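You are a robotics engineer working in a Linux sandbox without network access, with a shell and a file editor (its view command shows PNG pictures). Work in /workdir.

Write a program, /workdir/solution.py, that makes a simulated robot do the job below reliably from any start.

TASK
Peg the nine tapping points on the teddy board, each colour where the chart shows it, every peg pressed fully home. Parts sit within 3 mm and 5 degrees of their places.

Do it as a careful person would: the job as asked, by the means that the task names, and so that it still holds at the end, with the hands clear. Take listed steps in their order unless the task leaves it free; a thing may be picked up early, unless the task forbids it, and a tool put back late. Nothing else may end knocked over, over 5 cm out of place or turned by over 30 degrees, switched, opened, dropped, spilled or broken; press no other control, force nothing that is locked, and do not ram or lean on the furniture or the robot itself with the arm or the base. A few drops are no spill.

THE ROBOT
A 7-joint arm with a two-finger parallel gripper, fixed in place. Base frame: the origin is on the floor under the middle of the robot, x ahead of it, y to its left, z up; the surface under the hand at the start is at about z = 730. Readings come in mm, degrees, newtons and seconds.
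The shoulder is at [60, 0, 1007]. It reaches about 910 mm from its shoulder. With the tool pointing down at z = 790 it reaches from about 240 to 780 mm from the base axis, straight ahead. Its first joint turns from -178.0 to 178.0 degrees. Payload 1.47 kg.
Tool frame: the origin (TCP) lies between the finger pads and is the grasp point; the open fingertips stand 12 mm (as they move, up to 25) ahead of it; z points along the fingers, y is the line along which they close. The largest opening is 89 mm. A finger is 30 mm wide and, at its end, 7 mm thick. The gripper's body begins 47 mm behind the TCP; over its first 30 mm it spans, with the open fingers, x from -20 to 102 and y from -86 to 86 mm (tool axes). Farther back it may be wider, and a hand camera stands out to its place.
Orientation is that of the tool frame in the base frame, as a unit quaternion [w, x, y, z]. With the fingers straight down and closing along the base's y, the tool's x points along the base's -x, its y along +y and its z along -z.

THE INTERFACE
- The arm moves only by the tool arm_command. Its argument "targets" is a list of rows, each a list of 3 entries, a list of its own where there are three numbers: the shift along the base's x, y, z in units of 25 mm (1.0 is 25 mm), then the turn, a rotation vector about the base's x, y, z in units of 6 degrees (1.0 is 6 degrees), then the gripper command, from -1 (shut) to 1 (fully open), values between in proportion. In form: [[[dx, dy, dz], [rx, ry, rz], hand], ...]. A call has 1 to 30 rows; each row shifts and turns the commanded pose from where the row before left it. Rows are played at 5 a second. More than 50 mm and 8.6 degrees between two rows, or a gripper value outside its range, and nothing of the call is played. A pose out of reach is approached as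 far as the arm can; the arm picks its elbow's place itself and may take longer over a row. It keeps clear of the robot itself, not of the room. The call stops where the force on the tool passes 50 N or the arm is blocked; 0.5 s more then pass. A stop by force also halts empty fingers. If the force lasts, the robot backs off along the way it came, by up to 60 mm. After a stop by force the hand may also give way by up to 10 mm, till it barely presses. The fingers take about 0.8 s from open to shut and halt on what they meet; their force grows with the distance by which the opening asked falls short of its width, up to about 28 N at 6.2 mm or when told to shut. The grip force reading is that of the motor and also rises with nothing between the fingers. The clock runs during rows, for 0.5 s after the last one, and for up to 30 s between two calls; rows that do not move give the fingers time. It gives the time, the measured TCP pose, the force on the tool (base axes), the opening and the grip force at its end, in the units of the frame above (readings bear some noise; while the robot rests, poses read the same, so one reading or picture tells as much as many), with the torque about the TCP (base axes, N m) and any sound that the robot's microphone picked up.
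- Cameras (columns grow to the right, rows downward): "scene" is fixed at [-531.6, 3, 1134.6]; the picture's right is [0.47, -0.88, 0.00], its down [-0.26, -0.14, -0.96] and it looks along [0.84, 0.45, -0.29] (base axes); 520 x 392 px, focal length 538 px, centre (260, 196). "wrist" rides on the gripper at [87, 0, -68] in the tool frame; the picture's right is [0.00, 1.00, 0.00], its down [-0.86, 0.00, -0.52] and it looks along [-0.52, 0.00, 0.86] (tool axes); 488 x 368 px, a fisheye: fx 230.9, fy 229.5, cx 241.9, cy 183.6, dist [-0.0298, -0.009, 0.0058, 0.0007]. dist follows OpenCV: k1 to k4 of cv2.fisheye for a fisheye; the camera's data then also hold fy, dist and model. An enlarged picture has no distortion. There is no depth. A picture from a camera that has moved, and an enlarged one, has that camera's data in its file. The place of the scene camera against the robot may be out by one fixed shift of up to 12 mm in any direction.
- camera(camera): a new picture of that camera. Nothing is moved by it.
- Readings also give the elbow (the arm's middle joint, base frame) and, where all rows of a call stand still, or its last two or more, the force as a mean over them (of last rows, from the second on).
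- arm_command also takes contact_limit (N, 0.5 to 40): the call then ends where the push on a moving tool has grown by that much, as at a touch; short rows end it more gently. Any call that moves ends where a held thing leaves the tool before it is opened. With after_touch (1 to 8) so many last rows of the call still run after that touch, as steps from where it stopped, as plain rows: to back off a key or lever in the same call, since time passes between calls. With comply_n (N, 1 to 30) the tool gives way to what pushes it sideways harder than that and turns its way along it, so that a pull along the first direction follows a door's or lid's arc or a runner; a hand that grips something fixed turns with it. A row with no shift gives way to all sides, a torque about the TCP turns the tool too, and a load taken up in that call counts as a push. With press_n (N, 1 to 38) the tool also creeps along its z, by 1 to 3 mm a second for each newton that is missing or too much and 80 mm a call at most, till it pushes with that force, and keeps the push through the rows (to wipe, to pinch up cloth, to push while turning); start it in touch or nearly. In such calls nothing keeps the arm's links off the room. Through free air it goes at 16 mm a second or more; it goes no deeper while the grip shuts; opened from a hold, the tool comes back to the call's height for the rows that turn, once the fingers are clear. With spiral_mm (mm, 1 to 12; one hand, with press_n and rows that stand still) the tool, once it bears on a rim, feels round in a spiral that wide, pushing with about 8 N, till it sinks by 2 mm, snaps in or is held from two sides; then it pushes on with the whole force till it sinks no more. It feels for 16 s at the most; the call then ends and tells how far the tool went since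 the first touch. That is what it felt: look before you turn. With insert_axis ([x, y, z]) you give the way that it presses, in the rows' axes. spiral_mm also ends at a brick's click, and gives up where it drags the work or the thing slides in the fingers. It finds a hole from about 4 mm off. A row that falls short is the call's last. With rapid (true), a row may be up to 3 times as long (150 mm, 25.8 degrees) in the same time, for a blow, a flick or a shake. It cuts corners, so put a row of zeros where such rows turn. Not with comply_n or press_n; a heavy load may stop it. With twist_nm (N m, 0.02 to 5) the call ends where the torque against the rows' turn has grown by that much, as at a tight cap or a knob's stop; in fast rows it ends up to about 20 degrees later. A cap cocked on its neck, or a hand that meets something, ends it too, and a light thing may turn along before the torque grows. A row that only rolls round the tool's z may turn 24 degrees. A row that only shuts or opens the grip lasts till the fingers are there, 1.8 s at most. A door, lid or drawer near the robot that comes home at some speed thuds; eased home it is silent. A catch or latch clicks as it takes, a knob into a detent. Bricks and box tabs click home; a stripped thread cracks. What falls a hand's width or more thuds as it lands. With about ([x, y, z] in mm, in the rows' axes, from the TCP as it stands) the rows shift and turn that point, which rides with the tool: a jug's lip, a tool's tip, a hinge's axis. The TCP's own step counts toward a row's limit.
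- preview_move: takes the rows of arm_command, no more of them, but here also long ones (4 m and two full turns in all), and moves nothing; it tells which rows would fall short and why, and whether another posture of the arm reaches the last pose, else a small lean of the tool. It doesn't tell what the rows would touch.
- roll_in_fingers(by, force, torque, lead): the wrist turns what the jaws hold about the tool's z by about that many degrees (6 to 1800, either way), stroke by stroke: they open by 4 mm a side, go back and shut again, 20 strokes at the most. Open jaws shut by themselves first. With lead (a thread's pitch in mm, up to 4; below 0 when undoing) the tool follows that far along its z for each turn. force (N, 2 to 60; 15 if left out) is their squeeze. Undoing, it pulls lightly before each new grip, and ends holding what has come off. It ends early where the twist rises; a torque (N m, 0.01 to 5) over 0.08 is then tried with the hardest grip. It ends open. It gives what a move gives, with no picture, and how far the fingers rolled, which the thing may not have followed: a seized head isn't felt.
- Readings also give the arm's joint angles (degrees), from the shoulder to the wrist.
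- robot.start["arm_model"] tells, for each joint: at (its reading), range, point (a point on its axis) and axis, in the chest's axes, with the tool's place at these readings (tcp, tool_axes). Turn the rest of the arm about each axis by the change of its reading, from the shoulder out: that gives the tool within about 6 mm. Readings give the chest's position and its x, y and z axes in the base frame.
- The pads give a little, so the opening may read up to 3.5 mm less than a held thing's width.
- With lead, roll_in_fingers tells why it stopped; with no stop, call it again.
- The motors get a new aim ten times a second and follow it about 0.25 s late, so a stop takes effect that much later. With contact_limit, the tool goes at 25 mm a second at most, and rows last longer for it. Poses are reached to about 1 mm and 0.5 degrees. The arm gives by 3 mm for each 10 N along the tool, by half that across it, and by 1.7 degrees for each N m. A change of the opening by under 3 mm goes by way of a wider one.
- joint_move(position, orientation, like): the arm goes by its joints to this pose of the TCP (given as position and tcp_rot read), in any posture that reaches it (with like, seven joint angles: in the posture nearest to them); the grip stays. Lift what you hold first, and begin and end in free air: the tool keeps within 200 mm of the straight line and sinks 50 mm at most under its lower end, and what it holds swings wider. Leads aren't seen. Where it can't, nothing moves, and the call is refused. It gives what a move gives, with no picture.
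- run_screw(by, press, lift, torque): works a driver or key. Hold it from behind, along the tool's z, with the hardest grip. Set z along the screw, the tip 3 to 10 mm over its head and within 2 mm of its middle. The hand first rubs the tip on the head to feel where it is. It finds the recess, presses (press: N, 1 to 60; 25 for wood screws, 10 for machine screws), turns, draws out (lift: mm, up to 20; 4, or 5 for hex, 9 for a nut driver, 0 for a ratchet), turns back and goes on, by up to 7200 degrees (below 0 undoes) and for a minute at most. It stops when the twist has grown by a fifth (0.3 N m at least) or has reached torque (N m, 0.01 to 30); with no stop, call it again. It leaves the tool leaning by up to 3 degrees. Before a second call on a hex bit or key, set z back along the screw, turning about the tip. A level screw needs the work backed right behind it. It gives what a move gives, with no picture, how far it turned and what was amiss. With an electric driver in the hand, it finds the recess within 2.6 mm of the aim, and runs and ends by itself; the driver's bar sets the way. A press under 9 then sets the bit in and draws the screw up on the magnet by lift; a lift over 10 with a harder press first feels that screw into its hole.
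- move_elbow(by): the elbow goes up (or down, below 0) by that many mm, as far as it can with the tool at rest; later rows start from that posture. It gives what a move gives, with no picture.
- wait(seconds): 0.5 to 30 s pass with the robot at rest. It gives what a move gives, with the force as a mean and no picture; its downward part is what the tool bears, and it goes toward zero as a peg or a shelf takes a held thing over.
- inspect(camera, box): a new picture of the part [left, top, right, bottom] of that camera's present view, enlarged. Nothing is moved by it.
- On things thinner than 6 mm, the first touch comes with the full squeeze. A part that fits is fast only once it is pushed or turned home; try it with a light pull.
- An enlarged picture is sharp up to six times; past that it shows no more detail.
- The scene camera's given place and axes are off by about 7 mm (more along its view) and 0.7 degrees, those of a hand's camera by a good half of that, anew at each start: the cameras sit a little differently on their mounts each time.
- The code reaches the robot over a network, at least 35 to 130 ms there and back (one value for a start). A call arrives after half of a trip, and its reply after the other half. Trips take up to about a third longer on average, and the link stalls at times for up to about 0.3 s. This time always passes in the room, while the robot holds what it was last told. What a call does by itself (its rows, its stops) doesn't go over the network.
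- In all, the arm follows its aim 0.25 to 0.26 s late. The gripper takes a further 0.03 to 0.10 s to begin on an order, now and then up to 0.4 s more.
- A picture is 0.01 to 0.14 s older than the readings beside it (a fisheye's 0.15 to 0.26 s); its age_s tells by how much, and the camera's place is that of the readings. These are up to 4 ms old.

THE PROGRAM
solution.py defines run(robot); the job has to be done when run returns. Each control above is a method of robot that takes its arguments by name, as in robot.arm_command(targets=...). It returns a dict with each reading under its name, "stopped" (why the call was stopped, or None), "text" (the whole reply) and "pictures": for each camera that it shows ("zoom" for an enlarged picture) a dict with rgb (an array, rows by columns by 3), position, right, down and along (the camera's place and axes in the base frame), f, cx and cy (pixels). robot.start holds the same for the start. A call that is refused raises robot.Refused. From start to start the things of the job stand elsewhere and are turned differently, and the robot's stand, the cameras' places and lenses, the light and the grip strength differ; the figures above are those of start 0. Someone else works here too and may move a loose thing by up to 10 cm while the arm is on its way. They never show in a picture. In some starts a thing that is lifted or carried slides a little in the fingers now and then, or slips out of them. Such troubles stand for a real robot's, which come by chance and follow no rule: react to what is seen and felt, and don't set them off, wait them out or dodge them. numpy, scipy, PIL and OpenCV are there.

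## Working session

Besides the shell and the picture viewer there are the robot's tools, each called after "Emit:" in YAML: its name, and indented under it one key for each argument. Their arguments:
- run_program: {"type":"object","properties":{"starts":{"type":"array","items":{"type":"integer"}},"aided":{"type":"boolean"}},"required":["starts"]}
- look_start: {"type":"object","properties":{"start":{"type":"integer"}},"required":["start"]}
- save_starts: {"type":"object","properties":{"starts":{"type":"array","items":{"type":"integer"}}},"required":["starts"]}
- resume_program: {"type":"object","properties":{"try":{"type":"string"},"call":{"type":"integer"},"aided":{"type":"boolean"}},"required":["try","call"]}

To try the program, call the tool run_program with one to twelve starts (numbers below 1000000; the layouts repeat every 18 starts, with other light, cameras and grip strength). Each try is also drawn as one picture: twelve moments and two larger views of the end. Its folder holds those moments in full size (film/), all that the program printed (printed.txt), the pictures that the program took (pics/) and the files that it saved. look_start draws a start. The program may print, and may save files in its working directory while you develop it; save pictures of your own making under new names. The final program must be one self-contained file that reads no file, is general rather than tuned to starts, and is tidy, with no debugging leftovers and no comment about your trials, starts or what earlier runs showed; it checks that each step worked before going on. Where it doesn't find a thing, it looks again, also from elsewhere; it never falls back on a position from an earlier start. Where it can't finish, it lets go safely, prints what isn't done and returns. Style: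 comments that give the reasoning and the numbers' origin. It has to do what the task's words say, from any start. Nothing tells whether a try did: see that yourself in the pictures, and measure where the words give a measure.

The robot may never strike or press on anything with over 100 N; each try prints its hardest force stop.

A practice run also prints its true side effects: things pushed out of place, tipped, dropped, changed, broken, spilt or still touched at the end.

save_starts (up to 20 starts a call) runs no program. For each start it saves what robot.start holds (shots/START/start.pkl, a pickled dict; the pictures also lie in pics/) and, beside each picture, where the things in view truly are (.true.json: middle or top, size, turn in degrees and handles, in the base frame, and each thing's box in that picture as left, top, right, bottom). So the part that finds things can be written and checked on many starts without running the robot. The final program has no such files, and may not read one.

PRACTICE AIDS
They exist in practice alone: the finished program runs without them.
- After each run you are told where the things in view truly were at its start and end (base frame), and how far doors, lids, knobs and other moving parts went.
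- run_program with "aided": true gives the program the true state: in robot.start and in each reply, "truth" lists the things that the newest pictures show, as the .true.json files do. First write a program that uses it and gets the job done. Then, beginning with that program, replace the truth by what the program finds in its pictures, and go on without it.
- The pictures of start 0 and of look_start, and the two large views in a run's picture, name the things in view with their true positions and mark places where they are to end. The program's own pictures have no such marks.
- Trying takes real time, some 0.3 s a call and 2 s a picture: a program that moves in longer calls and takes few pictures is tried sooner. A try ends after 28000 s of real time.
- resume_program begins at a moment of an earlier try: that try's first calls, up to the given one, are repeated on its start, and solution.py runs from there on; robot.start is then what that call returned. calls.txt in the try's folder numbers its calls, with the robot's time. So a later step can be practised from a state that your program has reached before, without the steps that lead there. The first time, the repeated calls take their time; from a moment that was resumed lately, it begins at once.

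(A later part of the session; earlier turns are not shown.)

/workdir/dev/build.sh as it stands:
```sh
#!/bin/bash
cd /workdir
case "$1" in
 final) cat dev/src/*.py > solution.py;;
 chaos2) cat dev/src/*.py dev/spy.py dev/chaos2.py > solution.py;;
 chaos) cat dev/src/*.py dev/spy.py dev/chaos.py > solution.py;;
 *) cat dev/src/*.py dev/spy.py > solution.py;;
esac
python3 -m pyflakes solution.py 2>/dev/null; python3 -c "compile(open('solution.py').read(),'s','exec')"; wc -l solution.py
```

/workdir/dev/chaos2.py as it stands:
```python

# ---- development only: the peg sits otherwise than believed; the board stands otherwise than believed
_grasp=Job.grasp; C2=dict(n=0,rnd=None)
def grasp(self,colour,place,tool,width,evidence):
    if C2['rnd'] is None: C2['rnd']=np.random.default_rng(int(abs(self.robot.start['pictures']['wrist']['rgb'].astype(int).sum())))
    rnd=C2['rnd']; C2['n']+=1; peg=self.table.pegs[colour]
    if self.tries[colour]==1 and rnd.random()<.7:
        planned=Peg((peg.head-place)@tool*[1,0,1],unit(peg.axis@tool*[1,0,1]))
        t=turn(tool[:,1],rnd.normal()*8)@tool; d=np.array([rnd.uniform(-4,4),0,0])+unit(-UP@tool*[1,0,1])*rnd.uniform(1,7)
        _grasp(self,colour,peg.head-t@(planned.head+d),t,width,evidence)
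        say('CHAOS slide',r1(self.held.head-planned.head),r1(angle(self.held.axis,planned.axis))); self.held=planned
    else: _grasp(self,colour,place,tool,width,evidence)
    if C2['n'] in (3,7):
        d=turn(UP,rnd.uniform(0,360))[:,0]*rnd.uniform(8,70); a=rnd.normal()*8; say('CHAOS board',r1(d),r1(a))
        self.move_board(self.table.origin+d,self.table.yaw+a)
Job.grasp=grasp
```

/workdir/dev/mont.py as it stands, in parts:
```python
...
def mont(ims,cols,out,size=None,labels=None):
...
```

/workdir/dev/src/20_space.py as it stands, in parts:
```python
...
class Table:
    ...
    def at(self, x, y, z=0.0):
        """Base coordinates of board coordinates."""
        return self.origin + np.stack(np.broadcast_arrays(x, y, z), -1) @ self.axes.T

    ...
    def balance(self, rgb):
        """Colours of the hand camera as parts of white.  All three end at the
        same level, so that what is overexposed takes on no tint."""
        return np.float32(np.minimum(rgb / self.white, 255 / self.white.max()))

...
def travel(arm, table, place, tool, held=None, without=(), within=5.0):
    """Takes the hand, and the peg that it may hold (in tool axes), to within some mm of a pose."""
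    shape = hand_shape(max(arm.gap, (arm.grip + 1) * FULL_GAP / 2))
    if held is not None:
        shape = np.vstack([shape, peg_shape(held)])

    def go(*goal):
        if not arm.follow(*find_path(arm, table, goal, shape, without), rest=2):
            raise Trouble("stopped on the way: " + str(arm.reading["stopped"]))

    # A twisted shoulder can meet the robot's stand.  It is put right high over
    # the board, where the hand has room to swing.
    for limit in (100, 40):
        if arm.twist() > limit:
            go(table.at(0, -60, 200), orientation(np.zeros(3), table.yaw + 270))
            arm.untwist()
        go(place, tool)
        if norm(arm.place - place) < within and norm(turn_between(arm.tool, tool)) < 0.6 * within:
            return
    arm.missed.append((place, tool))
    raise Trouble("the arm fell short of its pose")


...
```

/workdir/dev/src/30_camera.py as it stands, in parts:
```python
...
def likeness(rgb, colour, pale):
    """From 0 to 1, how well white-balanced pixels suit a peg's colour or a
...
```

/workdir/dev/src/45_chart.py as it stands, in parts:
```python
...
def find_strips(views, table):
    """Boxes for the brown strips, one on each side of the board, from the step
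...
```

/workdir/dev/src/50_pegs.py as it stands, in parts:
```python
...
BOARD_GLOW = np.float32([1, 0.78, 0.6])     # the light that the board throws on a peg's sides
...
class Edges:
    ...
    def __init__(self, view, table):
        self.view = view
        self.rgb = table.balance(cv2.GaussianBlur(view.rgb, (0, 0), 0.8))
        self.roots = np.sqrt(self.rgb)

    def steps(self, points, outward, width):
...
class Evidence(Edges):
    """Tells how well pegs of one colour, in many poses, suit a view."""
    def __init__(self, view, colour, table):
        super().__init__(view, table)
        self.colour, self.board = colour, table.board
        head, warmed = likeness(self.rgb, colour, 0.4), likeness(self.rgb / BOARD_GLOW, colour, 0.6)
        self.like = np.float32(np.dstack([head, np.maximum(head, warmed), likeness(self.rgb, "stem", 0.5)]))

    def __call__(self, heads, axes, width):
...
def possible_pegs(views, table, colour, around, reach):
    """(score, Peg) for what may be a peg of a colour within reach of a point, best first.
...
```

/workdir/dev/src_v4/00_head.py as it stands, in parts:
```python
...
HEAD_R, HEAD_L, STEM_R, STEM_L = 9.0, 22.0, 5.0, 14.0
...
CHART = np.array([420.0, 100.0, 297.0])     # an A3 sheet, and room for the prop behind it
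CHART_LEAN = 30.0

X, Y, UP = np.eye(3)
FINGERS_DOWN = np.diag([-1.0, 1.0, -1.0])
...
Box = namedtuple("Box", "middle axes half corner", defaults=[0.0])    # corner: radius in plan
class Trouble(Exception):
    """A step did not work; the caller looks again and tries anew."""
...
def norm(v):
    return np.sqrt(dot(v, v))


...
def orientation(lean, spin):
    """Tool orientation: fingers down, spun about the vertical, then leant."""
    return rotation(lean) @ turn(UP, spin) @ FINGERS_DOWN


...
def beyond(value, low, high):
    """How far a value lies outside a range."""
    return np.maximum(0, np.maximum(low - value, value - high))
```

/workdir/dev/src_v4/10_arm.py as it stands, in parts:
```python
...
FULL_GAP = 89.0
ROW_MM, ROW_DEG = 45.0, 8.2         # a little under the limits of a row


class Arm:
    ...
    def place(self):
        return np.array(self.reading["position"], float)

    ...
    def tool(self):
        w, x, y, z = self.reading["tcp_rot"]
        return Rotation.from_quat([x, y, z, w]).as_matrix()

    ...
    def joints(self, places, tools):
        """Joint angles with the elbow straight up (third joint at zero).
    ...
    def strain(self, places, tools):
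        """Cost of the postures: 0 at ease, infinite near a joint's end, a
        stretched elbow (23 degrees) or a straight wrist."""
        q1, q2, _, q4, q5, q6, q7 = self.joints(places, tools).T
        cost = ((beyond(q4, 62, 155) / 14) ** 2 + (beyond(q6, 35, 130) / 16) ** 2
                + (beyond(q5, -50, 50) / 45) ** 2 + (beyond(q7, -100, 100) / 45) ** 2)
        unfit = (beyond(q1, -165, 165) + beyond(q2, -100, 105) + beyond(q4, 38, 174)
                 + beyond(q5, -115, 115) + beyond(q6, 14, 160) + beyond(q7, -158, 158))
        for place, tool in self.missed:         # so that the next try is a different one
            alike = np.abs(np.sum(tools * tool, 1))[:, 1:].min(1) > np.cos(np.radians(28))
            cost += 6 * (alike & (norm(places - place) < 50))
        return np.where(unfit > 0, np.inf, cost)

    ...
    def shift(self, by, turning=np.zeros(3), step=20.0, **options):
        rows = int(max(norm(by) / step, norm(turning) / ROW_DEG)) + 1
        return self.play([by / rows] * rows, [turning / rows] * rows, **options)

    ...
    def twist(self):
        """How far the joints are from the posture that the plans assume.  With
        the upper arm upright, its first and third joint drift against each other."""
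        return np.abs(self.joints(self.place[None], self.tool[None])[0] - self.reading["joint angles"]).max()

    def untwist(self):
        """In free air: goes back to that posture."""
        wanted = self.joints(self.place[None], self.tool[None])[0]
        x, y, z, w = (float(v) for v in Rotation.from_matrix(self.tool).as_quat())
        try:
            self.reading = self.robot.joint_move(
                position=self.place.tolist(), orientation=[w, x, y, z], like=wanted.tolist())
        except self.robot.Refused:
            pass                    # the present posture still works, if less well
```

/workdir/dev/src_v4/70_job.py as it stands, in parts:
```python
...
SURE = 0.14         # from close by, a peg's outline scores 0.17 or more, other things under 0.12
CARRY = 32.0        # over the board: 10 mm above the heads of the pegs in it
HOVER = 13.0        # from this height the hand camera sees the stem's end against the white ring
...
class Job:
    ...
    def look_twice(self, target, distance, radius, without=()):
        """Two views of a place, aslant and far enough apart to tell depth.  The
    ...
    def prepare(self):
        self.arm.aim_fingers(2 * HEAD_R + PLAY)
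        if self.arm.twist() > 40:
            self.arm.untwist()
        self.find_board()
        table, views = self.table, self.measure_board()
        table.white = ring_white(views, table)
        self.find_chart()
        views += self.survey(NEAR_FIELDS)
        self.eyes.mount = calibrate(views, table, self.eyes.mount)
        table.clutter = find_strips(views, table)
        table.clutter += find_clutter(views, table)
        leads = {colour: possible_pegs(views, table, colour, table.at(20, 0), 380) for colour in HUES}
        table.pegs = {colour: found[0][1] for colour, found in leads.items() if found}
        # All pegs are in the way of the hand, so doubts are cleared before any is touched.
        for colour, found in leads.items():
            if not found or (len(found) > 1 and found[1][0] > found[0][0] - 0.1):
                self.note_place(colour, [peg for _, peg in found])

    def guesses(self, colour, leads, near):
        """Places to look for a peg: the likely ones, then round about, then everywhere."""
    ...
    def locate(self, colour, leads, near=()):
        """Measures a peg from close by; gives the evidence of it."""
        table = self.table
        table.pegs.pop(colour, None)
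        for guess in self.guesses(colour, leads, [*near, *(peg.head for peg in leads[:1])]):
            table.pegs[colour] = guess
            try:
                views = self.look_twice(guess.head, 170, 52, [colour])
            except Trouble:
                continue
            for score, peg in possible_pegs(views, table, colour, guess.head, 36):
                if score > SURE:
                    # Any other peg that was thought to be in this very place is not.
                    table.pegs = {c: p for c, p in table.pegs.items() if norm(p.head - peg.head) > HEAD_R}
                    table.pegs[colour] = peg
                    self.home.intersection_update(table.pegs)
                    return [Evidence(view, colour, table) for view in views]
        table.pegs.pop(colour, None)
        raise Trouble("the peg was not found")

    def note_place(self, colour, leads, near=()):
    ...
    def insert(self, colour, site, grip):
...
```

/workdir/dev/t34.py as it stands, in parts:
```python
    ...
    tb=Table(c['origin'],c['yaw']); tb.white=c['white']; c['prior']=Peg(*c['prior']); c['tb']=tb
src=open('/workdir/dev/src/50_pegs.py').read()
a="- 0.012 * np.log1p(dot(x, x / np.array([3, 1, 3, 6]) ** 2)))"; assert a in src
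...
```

View /tmp/m.png

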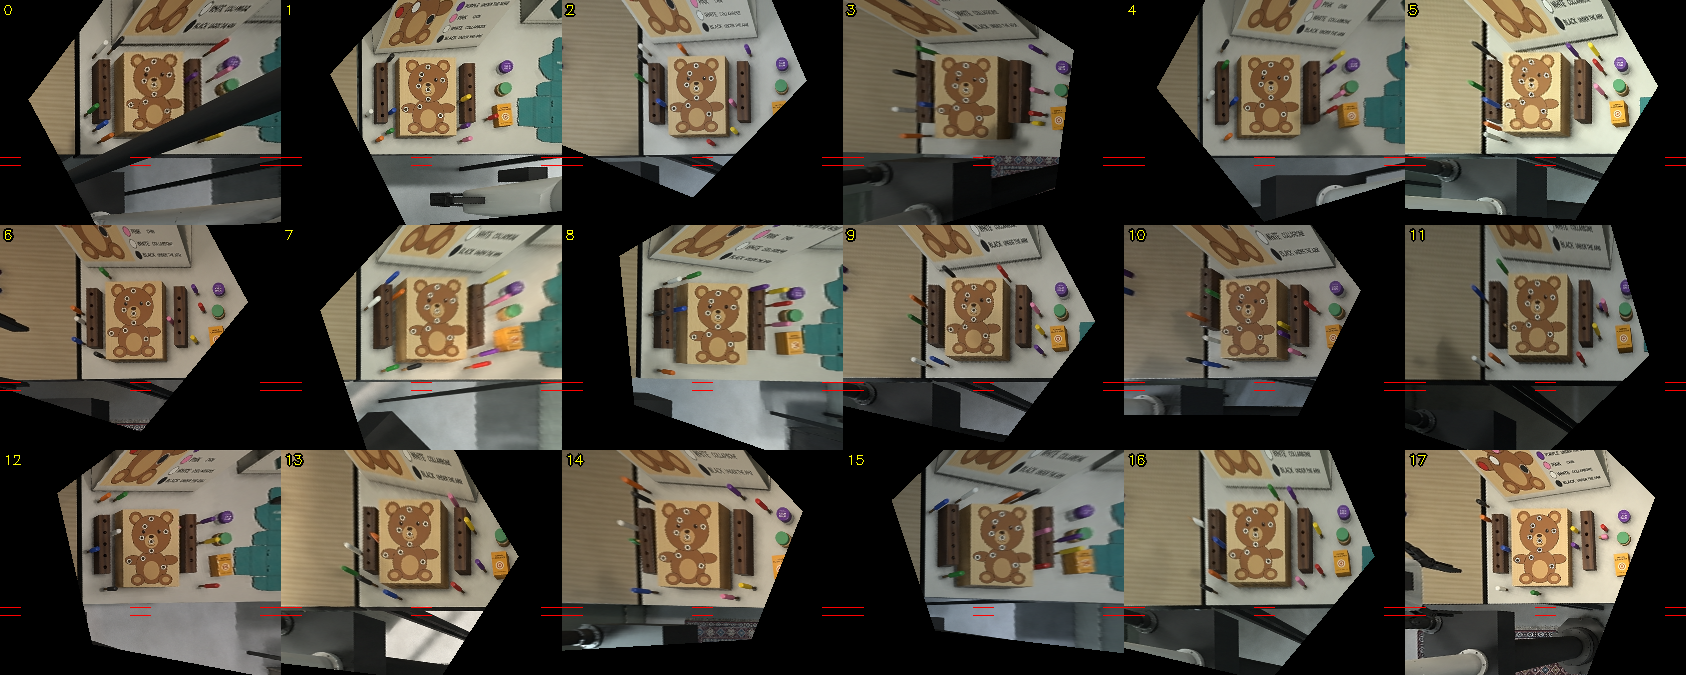

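```bash
cd /workdir; export OMP_NUM_THREADS=1; cat > dev/sub.py <<'E'
def sub(f,a,b):
    f='/workdir/dev/src/'+f; s=open(f).read(); assert s.count(a)==1,(f,a,s.count(a)); open(f,'w').write(s.replace(a,b))
E
python3 - <<'E'
exec(open('/workdir/dev/sub.py').read())
sub('50_pegs.py','''        self.view = view
        self.rgb = table.balance(cv2.GaussianBlur(view.rgb, (0, 0), 0.8))
        self.roots = np.sqrt(self.rgb)
''','''        self.view = view
        self.rgb = cv2.GaussianBlur(view.rgb, (0, 0), 0.8)
        self.roots = np.sqrt(self.rgb / np.float32(table.white))
''')
sub('50_pegs.py','''        head, warmed = likeness(self.rgb, colour, 0.4), likeness(self.rgb / BOARD_GLOW, colour, 0.6)
        self.like = np.float32(np.dstack([head, np.maximum(head, warmed), likeness(self.rgb, "stem", 0.5)]))
''','''        rgb = table.balance(self.rgb)
        head, warmed = likeness(rgb, colour, 0.4), likeness(rgb / BOARD_GLOW, colour, 0.6)
        self.like = np.dstack([head, np.maximum(head, warmed), likeness(rgb, "stem", 0.5)])
''')
sub('10_arm.py','''        stretched elbow (23 degrees) or a straight wrist."""
''','''        stretched elbow (23 degrees), a straight wrist or the robot's own foot."""
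''')
sub('10_arm.py','''beyond(q6, 14, 160) + beyond(q7, -158, 158))
''','''beyond(q6, 14, 160) + beyond(q7, -158, 158)
                 + beyond(norm((places - self.shoulder)[:, :2]), NEAREST, np.inf))
''')
sub('10_arm.py','''# a little under the limits of a row
''','''# a little under the limits of a row
NEAREST = 180.0                     # from the shoulder in plan: the task's 240 mm from the base axis
''')
sub('10_arm.py','''    def untwist(self):
        """In free air: goes back to that posture."""
        wanted = self.joints(self.place[None], self.tool[None])[0]
        x, y, z, w = (float(v) for v in Rotation.from_matrix(self.tool).as_quat())
        try:
            self.reading = self.robot.joint_move(
                position=self.place.tolist(), orientation=[w, x, y, z], like=wanted.tolist())
''','''    def untwist(self, place, tool):
        """In free air: goes by the joints to a pose in that posture, unless it has both."""
        if self.twist() < 40 and norm(place - self.place) < 20:
            return
        wanted = self.joints(place[None], tool[None])[0]
        x, y, z, w = (float(v) for v in Rotation.from_matrix(tool).as_quat())
        try:
            self.reading = self.robot.joint_move(
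                position=place.tolist(), orientation=[w, x, y, z], like=wanted.tolist())
''')
sub('20_space.py','''    # A twisted shoulder can meet the robot's stand.  It is put right high over
    # the board, where the hand has room to swing.
    for limit in (100, 40):
        if arm.twist() > limit:
            go(table.at(0, -60, 200), orientation(np.zeros(3), table.yaw + 270))
            arm.untwist()
''','''    # A twisted arm can meet the robot's own body and stick there.  It is put
    # right high over the board, where the hand has room to swing.
    high = table.at(0, -60, 200), orientation(np.zeros(3), table.yaw + 270)
    for again in (False, True):
        if again or arm.twist() > 100:
            go(*high)
            arm.shift(max(0, high[0][2] - arm.place[2]) * UP)
            arm.untwist(*high)
''')
sub('70_job.py','''        if self.arm.twist() > 40:
            self.arm.untwist()
''','''        self.arm.untwist(self.arm.place, self.arm.tool)
''')
sub('70_job.py','''        table.clutter = find_strips(views, table)
''','''        foot = Box(np.append(self.arm.shoulder[:2], table.z), np.eye(3), FOOT / 2, FOOT[0] / 2)
        table.clutter = [foot] + find_strips(views, table)
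''')
sub('00_head.py','''CHART_LEAN = 30.0
''','''CHART_LEAN = 30.0
FOOT = np.array([180.0, 180.0, 160.0])      # round the robot's white foot, which is no peg
''')
sub('70_job.py','''        """Measures a peg from close by; gives the evidence of it."""
        table = self.table
        table.pegs.pop(colour, None)
        for guess in self.guesses(colour, leads, [*near, *(peg.head for peg in leads[:1])]):
            table.pegs[colour] = guess
            try:
                views = self.look_twice(guess.head, 170, 52, [colour])
            except Trouble:
                continue
            for score, peg in possible_pegs(views, table, colour, guess.head, 36):
                if score > SURE:
                    # Any other peg that was thought to be in this very place is not.
                    table.pegs = {c: p for c, p in table.pegs.items() if norm(p.head - peg.head) > HEAD_R}
                    table.pegs[colour] = peg
                    self.home.intersection_update(table.pegs)
                    return [Evidence(view, colour, table) for view in views]
        table.pegs.pop(colour, None)
        raise Trouble("the peg was not found")
''','''        """Measures a peg from close by; gives the evidence of it.  In glare a peg
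        shows only faintly, so if a whole search finds nothing sure, its best find counts."""
        table, best, found = self.table, FAINT, None
        table.pegs.pop(colour, None)
        for guess in self.guesses(colour, leads, [*near, *(peg.head for peg in leads[:1])]):
            table.pegs[colour] = guess
            try:
                views = self.look_twice(guess.head, 170, 52, [colour])
            except Trouble:
                continue
            finally:
                del table.pegs[colour]
            for score, peg in possible_pegs(views, table, colour, guess.head, 36):
                vacant = all(norm(other.head - peg.head) > 2 * HEAD_R for other in table.pegs.values())
                if best < SURE and score > (best if vacant else SURE):
                    best, found = score, (peg, views)
            if best >= SURE:
                break
        if found is None:
            raise Trouble("the peg was not found")
        # Any other peg that was thought to be in this very place is not.
        peg, views = found
        table.pegs = {c: p for c, p in table.pegs.items() if norm(p.head - peg.head) > HEAD_R}
        table.pegs[colour] = peg
        self.home.intersection_update(table.pegs)
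        return [Evidence(view, colour, table) for view in views]
''')
sub('70_job.py','''CARRY = 32.0 ''','''FAINT = 0.08        # that of a white peg on an overexposed table
CARRY = 32.0 ''')
E
python3 dev/t36.py
```

```text
[-0.26  1.19 -1.23 -0.17 -0.23 -0.28] [460.28 250.64 757.01] [325.77 327.06 288.58]
6
red [(np.float64(0.3), array([407.,  17., 754.]))]
orange [(np.float64(0.33), array([305., 407., 755.])), (np.float64(0.31), array([305., 407., 755.]))]
yellow [(np.float64(0.27), array([609.,  -8., 755.]))]
green [(np.float64(0.19), array([570., 423., 761.]))]
blue [(np.float64(0.22), array([439., 386., 756.]))]
purple [(np.float64(0.32), array([560.,  22., 755.]))]
pink [(np.float64(0.14), array([463.,  -8., 755.]))]
white [(np.float64(0.22), array([ 89., -47., 749.])), (np.float64(0.22), array([ 90., -47., 749.])), (np.float64(0.21), array([463., 475., 755.]))]
black [(np.float64(0.32), array([653., 419., 754.]))]
pink 369 0.21 [0.8 0.6 0. ] [0.78 0.78 0.88]
pink 371 0.16 [ 0.4 -0.   0.5] [0.68 0.44 0.57]
pink 378 0.24 [ 0.8  0.2 -0.3] [0.7  0.46 0.59]
pink 380 0.16 [ 0.2 -0.3  0.9] [0.67 0.43 0.56]
pink 409 0.18 [ 0.   1.1 -0.6] [0.56 0.34 0.45]
pink 411 0.14 [ 0.5  0.6 -0.4] [0.61 0.37 0.51]
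pink 439 0.23 [ 0.5  0.4 -0.8] [0.48 0.29 0.4 ]
pink 443 0.14 [ 0.2  0.7 -0.3] [0.66 0.41 0.54]
pink 832 0.16 [0.7 1.  0.4] [0.69 0.44 0.58]
pink 834 0.17 [ 0.5  0.6 -0.3] [0.61 0.36 0.5 ]
pink 948 0.21 [ 0.   0.8 -0.4] [0.78 0.66 0.82]
pink 950 0.15 [ 0.2  0.6 -0.6] [0.66 0.39 0.55]
pink 980 0.13 [0.3 0.1 0.3] [0.45 0.29 0.39]
pink 982 0.19 [ 0.6  0.  -0. ] [0.78 0.78 0.88]
white 66 0.2 [0.2 0.8 0.3] [0.78 0.78 0.88]
white 71 0.08 [ 0.3  0.6 -0.1] [0.78 0.78 0.88]
```

Emit:
save_starts:
  starts: [1000,1001,1002,1003,1004,1005,1006,1007,1008,1009,1010,1011,1012,1013,1014,1015,1016,1017,1018,1019]

```text
shots/1000: start.pkl, pics/000_scene.true.json, pics/000_wrist.true.json
shots/1001: start.pkl, pics/000_scene.true.json, pics/000_wrist.true.json
shots/1002: start.pkl, pics/000_scene.true.json, pics/000_wrist.true.json
shots/1003: start.pkl, pics/000_scene.true.json, pics/000_wrist.true.json
shots/1004: start.pkl, pics/000_scene.true.json, pics/000_wrist.true.json
shots/1005: start.pkl, pics/000_scene.true.json, pics/000_wrist.true.json
shots/1006: start.pkl, pics/000_scene.true.json, pics/000_wrist.true.json
shots/1007: start.pkl, pics/000_scene.true.json, pics/000_wrist.true.json
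shots/1008: start.pkl, pics/000_scene.true.json, pics/000_wrist.true.json
shots/1009: start.pkl, pics/000_scene.true.json, pics/000_wrist.true.json
shots/1010: start.pkl, pics/000_scene.true.json, pics/000_wrist.true.json
shots/1011: start.pkl, pics/000_scene.true.json, pics/000_wrist.true.json
shots/1012: start.pkl, pics/000_scene.true.json, pics/000_wrist.true.json
shots/1013: start.pkl, pics/000_scene.true.json, pics/000_wrist.true.json
shots/1014: start.pkl, pics/000_scene.true.json, pics/000_wrist.true.json
shots/1015: start.pkl, pics/000_scene.true.json, pics/000_wrist.true.json
shots/1016: start.pkl, pics/000_scene.true.json, pics/000_wrist.true.json
shots/1017: start.pkl, pics/000_scene.true.json, pics/000_wrist.true.json
shots/1018: start.pkl, pics/000_scene.true.json, pics/000_wrist.true.json
shots/1019: start.pkl, pics/000_scene.true.json, pics/000_wrist.true.json
```

Emit:
save_starts:
  starts: [1020,1021,1022,1023,1024,1025,1026,1027,1028,1029,1030,1031,1032,1033,1034,1035,1036,1037,1038,1039]

```text
shots/1020: start.pkl, pics/000_scene.true.json, pics/000_wrist.true.json
shots/1021: start.pkl, pics/000_scene.true.json, pics/000_wrist.true.json
shots/1022: start.pkl, pics/000_scene.true.json, pics/000_wrist.true.json
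shots/1023: start.pkl, pics/000_scene.true.json, pics/000_wrist.true.json
shots/1024: start.pkl, pics/000_scene.true.json, pics/000_wrist.true.json
shots/1025: start.pkl, pics/000_scene.true.json, pics/000_wrist.true.json
shots/1026: start.pkl, pics/000_scene.true.json, pics/000_wrist.true.json
shots/1027: start.pkl, pics/000_scene.true.json, pics/000_wrist.true.json
shots/1028: start.pkl, pics/000_scene.true.json, pics/000_wrist.true.json
shots/1029: start.pkl, pics/000_scene.true.json, pics/000_wrist.true.json
shots/1030: start.pkl, pics/000_scene.true.json, pics/000_wrist.true.json
shots/1031: start.pkl, pics/000_scene.true.json, pics/000_wrist.true.json
shots/1032: start.pkl, pics/000_scene.true.json, pics/000_wrist.true.json
shots/1033: start.pkl, pics/000_scene.true.json, pics/000_wrist.true.json
shots/1034: start.pkl, pics/000_scene.true.json, pics/000_wrist.true.json
shots/1035: start.pkl, pics/000_scene.true.json, pics/000_wrist.true.json
shots/1036: start.pkl, pics/000_scene.true.json, pics/000_wrist.true.json
shots/1037: start.pkl, pics/000_scene.true.json, pics/000_wrist.true.json
shots/1038: start.pkl, pics/000_scene.true.json, pics/000_wrist.true.json
shots/1039: start.pkl, pics/000_scene.true.json, pics/000_wrist.true.json
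```

Emit:
save_starts:
  starts: [1040,1041,1042,1043,1044,1045,1046,1047,1048,1049,1050,1051,1052,1053,1054,1055,1056,1057,1058,1059]

```text
shots/1040: start.pkl, pics/000_scene.true.json, pics/000_wrist.true.json
shots/1041: start.pkl, pics/000_scene.true.json, pics/000_wrist.true.json
shots/1042: start.pkl, pics/000_scene.true.json, pics/000_wrist.true.json
shots/1043: start.pkl, pics/000_scene.true.json, pics/000_wrist.true.json
shots/1044: start.pkl, pics/000_scene.true.json, pics/000_wrist.true.json
shots/1045: start.pkl, pics/000_scene.true.json, pics/000_wrist.true.json
shots/1046: start.pkl, pics/000_scene.true.json, pics/000_wrist.true.json
shots/1047: start.pkl, pics/000_scene.true.json, pics/000_wrist.true.json
shots/1048: start.pkl, pics/000_scene.true.json, pics/000_wrist.true.json
shots/1049: start.pkl, pics/000_scene.true.json, pics/000_wrist.true.json
shots/1050: start.pkl, pics/000_scene.true.json, pics/000_wrist.true.json
shots/1051: start.pkl, pics/000_scene.true.json, pics/000_wrist.true.json
shots/1052: start.pkl, pics/000_scene.true.json, pics/000_wrist.true.json
shots/1053: start.pkl, pics/000_scene.true.json, pics/000_wrist.true.json
shots/1054: start.pkl, pics/000_scene.true.json, pics/000_wrist.true.json
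shots/1055: start.pkl, pics/000_scene.true.json, pics/000_wrist.true.json
shots/1056: start.pkl, pics/000_scene.true.json, pics/000_wrist.true.json
shots/1057: start.pkl, pics/000_scene.true.json, pics/000_wrist.true.json
shots/1058: start.pkl, pics/000_scene.true.json, pics/000_wrist.true.json
shots/1059: start.pkl, pics/000_scene.true.json, pics/000_wrist.true.json
```

Emit:
save_starts:
  starts: [1060,1061,1062,1063,1064,1065,1066,1067,1068,1069,1070,1071,1072,1073,1074,1075,1076,1077,1078,1079]

```text
shots/1060: start.pkl, pics/000_scene.true.json, pics/000_wrist.true.json
shots/1061: start.pkl, pics/000_scene.true.json, pics/000_wrist.true.json
shots/1062: start.pkl, pics/000_scene.true.json, pics/000_wrist.true.json
shots/1063: start.pkl, pics/000_scene.true.json, pics/000_wrist.true.json
shots/1064: start.pkl, pics/000_scene.true.json, pics/000_wrist.true.json
shots/1065: start.pkl, pics/000_scene.true.json, pics/000_wrist.true.json
shots/1066: start.pkl, pics/000_scene.true.json, pics/000_wrist.true.json
shots/1067: start.pkl, pics/000_scene.true.json, pics/000_wrist.true.json
shots/1068: start.pkl, pics/000_scene.true.json, pics/000_wrist.true.json
shots/1069: start.pkl, pics/000_scene.true.json, pics/000_wrist.true.json
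shots/1070: start.pkl, pics/000_scene.true.json, pics/000_wrist.true.json
shots/1071: start.pkl, pics/000_scene.true.json, pics/000_wrist.true.json
shots/1072: start.pkl, pics/000_scene.true.json, pics/000_wrist.true.json
shots/1073: start.pkl, pics/000_scene.true.json, pics/000_wrist.true.json
shots/1074: start.pkl, pics/000_scene.true.json, pics/000_wrist.true.json
shots/1075: start.pkl, pics/000_scene.true.json, pics/000_wrist.true.json
shots/1076: start.pkl, pics/000_scene.true.json, pics/000_wrist.true.json
shots/1077: start.pkl, pics/000_scene.true.json, pics/000_wrist.true.json
shots/1078: start.pkl, pics/000_scene.true.json, pics/000_wrist.true.json
shots/1079: start.pkl, pics/000_scene.true.json, pics/000_wrist.true.json
```

Emit:
save_starts:
  starts: [1080,1081,1082,1083,1084,1085,1086,1087,1088,1089,1090,1091,1092,1093,1094,1095,1096,1097,1098,1099]

```text
shots/1080: start.pkl, pics/000_scene.true.json, pics/000_wrist.true.json
shots/1081: start.pkl, pics/000_scene.true.json, pics/000_wrist.true.json
shots/1082: start.pkl, pics/000_scene.true.json, pics/000_wrist.true.json
shots/1083: start.pkl, pics/000_scene.true.json, pics/000_wrist.true.json
shots/1084: start.pkl, pics/000_scene.true.json, pics/000_wrist.true.json
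shots/1085: start.pkl, pics/000_scene.true.json, pics/000_wrist.true.json
shots/1086: start.pkl, pics/000_scene.true.json, pics/000_wrist.true.json
shots/1087: start.pkl, pics/000_scene.true.json, pics/000_wrist.true.json
shots/1088: start.pkl, pics/000_scene.true.json, pics/000_wrist.true.json
shots/1089: start.pkl, pics/000_scene.true.json, pics/000_wrist.true.json
shots/1090: start.pkl, pics/000_scene.true.json, pics/000_wrist.true.json
shots/1091: start.pkl, pics/000_scene.true.json, pics/000_wrist.true.json
shots/1092: start.pkl, pics/000_scene.true.json, pics/000_wrist.true.json
shots/1093: start.pkl, pics/000_scene.true.json, pics/000_wrist.true.json
shots/1094: start.pkl, pics/000_scene.true.json, pics/000_wrist.true.json
shots/1095: start.pkl, pics/000_scene.true.json, pics/000_wrist.true.json
shots/1096: start.pkl, pics/000_scene.true.json, pics/000_wrist.true.json
shots/1097: start.pkl, pics/000_scene.true.json, pics/000_wrist.true.json
shots/1098: start.pkl, pics/000_scene.true.json, pics/000_wrist.true.json
shots/1099: start.pkl, pics/000_scene.true.json, pics/000_wrist.true.json
```

Emit:
save_starts:
  starts: [1100,1101,1102,1103,1104,1105,1106,1107,1108,1109,1110,1111,1112,1113,1114,1115,1116,1117,1118,1119]

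```text
shots/1100: start.pkl, pics/000_scene.true.json, pics/000_wrist.true.json
shots/1101: start.pkl, pics/000_scene.true.json, pics/000_wrist.true.json
shots/1102: start.pkl, pics/000_scene.true.json, pics/000_wrist.true.json
shots/1103: start.pkl, pics/000_scene.true.json, pics/000_wrist.true.json
shots/1104: start.pkl, pics/000_scene.true.json, pics/000_wrist.true.json
shots/1105: start.pkl, pics/000_scene.true.json, pics/000_wrist.true.json
shots/1106: start.pkl, pics/000_scene.true.json, pics/000_wrist.true.json
shots/1107: start.pkl, pics/000_scene.true.json, pics/000_wrist.true.json
shots/1108: start.pkl, pics/000_scene.true.json, pics/000_wrist.true.json
shots/1109: start.pkl, pics/000_scene.true.json, pics/000_wrist.true.json
shots/1110: start.pkl, pics/000_scene.true.json, pics/000_wrist.true.json
shots/1111: start.pkl, pics/000_scene.true.json, pics/000_wrist.true.json
shots/1112: start.pkl, pics/000_scene.true.json, pics/000_wrist.true.json
shots/1113: start.pkl, pics/000_scene.true.json, pics/000_wrist.true.json
shots/1114: start.pkl, pics/000_scene.true.json, pics/000_wrist.true.json
shots/1115: start.pkl, pics/000_scene.true.json, pics/000_wrist.true.json
shots/1116: start.pkl, pics/000_scene.true.json, pics/000_wrist.true.json
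shots/1117: start.pkl, pics/000_scene.true.json, pics/000_wrist.true.json
shots/1118: start.pkl, pics/000_scene.true.json, pics/000_wrist.true.json
shots/1119: start.pkl, pics/000_scene.true.json, pics/000_wrist.true.json
```

Emit:
save_starts:
  starts: [1120,1121,1122,1123,1124,1125,1126,1127,1128,1129,1130,1131,1132,1133,1134,1135,1136,1137,1138,1139]

```text
shots/1120: start.pkl, pics/000_scene.true.json, pics/000_wrist.true.json
shots/1121: start.pkl, pics/000_scene.true.json, pics/000_wrist.true.json
shots/1122: start.pkl, pics/000_scene.true.json, pics/000_wrist.true.json
shots/1123: start.pkl, pics/000_scene.true.json, pics/000_wrist.true.json
shots/1124: start.pkl, pics/000_scene.true.json, pics/000_wrist.true.json
shots/1125: start.pkl, pics/000_scene.true.json, pics/000_wrist.true.json
shots/1126: start.pkl, pics/000_scene.true.json, pics/000_wrist.true.json
shots/1127: start.pkl, pics/000_scene.true.json, pics/000_wrist.true.json
shots/1128: start.pkl, pics/000_scene.true.json, pics/000_wrist.true.json
shots/1129: start.pkl, pics/000_scene.true.json, pics/000_wrist.true.json
shots/1130: start.pkl, pics/000_scene.true.json, pics/000_wrist.true.json
shots/1131: start.pkl, pics/000_scene.true.json, pics/000_wrist.true.json
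shots/1132: start.pkl, pics/000_scene.true.json, pics/000_wrist.true.json
shots/1133: start.pkl, pics/000_scene.true.json, pics/000_wrist.true.json
shots/1134: start.pkl, pics/000_scene.true.json, pics/000_wrist.true.json
shots/1135: start.pkl, pics/000_scene.true.json, pics/000_wrist.true.json
shots/1136: start.pkl, pics/000_scene.true.json, pics/000_wrist.true.json
shots/1137: start.pkl, pics/000_scene.true.json, pics/000_wrist.true.json
shots/1138: start.pkl, pics/000_scene.true.json, pics/000_wrist.true.json
shots/1139: start.pkl, pics/000_scene.true.json, pics/000_wrist.true.json
```

```bash
cd /workdir; export OMP_NUM_THREADS=1; cat > dev/t43.py <<'E'
import pickle,glob,os,cv2,numpy as np,sys
sys.path.insert(0,'/workdir/dev'); from mont import mont
np.set_printoptions(precision=2,suppress=True,linewidth=200)
S={}
for d in glob.glob('/workdir/shots/*'):
    s=int(os.path.basename(d)); im=cv2.imread(d+'/pics/000_wrist.png')[:,:,::-1].astype(np.float32)
    g=im.mean(-1); l=np.log(cv2.GaussianBlur(im,(0,0),2)+3)
    mid=l[60:300,100:390].reshape(-1,3)
    lap=np.abs(g-cv2.GaussianBlur(g,(0,0),1.0))
    fine=np.percentile(np.abs(cv2.GaussianBlur(g,(0,0),0.6)-cv2.GaussianBlur(g,(0,0),1.2)),99.5)/np.percentile(np.abs(cv2.GaussianBlur(g,(0,0),2)-cv2.GaussianBlur(g,(0,0),4)),99.5)
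    S[s]=np.array([np.percentile(mid[:,1],70),np.median(mid[:,0]-mid[:,1]),np.median(mid[:,2]-mid[:,1]),np.log(np.median(lap/(g+10))),np.log(fine),np.percentile(mid[:,1],80)-np.percentile(mid[:,1],15)])
ks=sorted(S); A=np.array([S[k] for k in ks]); L=np.array(ks)%18
for l in range(18): A[L==l]-=np.median(A[L==l],0)
print(len(ks),A.std(0))
pick=[]
for i,n in enumerate(('bright','red','blue','noise','sharp','contrast')):
    o=np.argsort(A[:,i]); print(n,[(ks[j],round(float(A[j,i]),2)) for j in o[:5]],[(ks[j],round(float(A[j,i]),2)) for j in o[::-1][:5]])
    pick+=[(n,ks[j]) for j in (*o[:2],*o[-2:])]
mont([cv2.imread('/workdir/shots/%d/pics/000_wrist.png'%k) for n,k in pick],8,'/tmp/m.png',240,['%s %d'%p for p in pick])
E
python3 dev/t43.py
```

```text
198 [0.18 0.05 0.07 0.15 0.2  0.23]
bright [(1028, -0.45), (201, -0.43), (1053, -0.42), (1046, -0.41), (1017, -0.4)] [(112, 0.59), (1085, 0.45), (212, 0.41), (1007, 0.38), (5, 0.37)]
red [(1024, -0.12), (1111, -0.12), (1080, -0.11), (3, -0.11), (1079, -0.11)] [(1028, 0.19), (1100, 0.15), (1053, 0.12), (1017, 0.12), (1031, 0.11)]
blue [(215, -0.22), (1028, -0.21), (1017, -0.18), (209, -0.17), (1043, -0.16)] [(30, 0.16), (52, 0.14), (1002, 0.11), (205, 0.11), (1116, 0.11)]
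noise [(212, -0.39), (1079, -0.33), (30, -0.31), (1074, -0.29), (214, -0.27)] [(0, 0.43), (202, 0.4), (1117, 0.4), (1098, 0.34), (1080, 0.33)]
sharp [(1059, -0.49), (26, -0.47), (209, -0.46), (1103, -0.45), (1008, -0.45)] [(1111, 0.45), (1076, 0.43), (1129, 0.41), (1045, 0.4), (1109, 0.36)]
contrast [(1052, -0.44), (1073, -0.43), (29, -0.42), (1079, -0.34), (17, -0.34)] [(1100, 0.69), (0, 0.67), (1036, 0.62), (14, 0.6), (1130, 0.58)]
```

View /tmp/m.png

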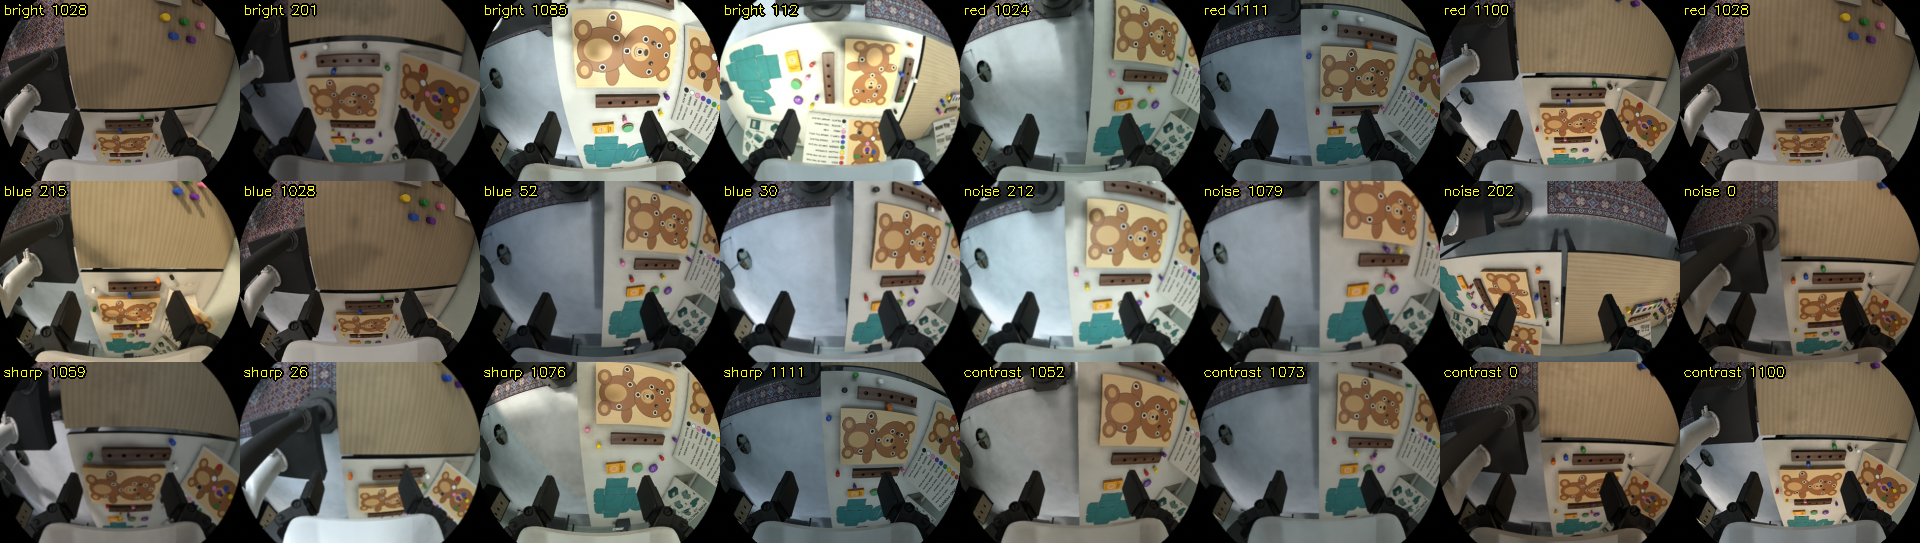

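```bash
cd /workdir; bash dev/build.sh
```

```text
1803 solution.py
```

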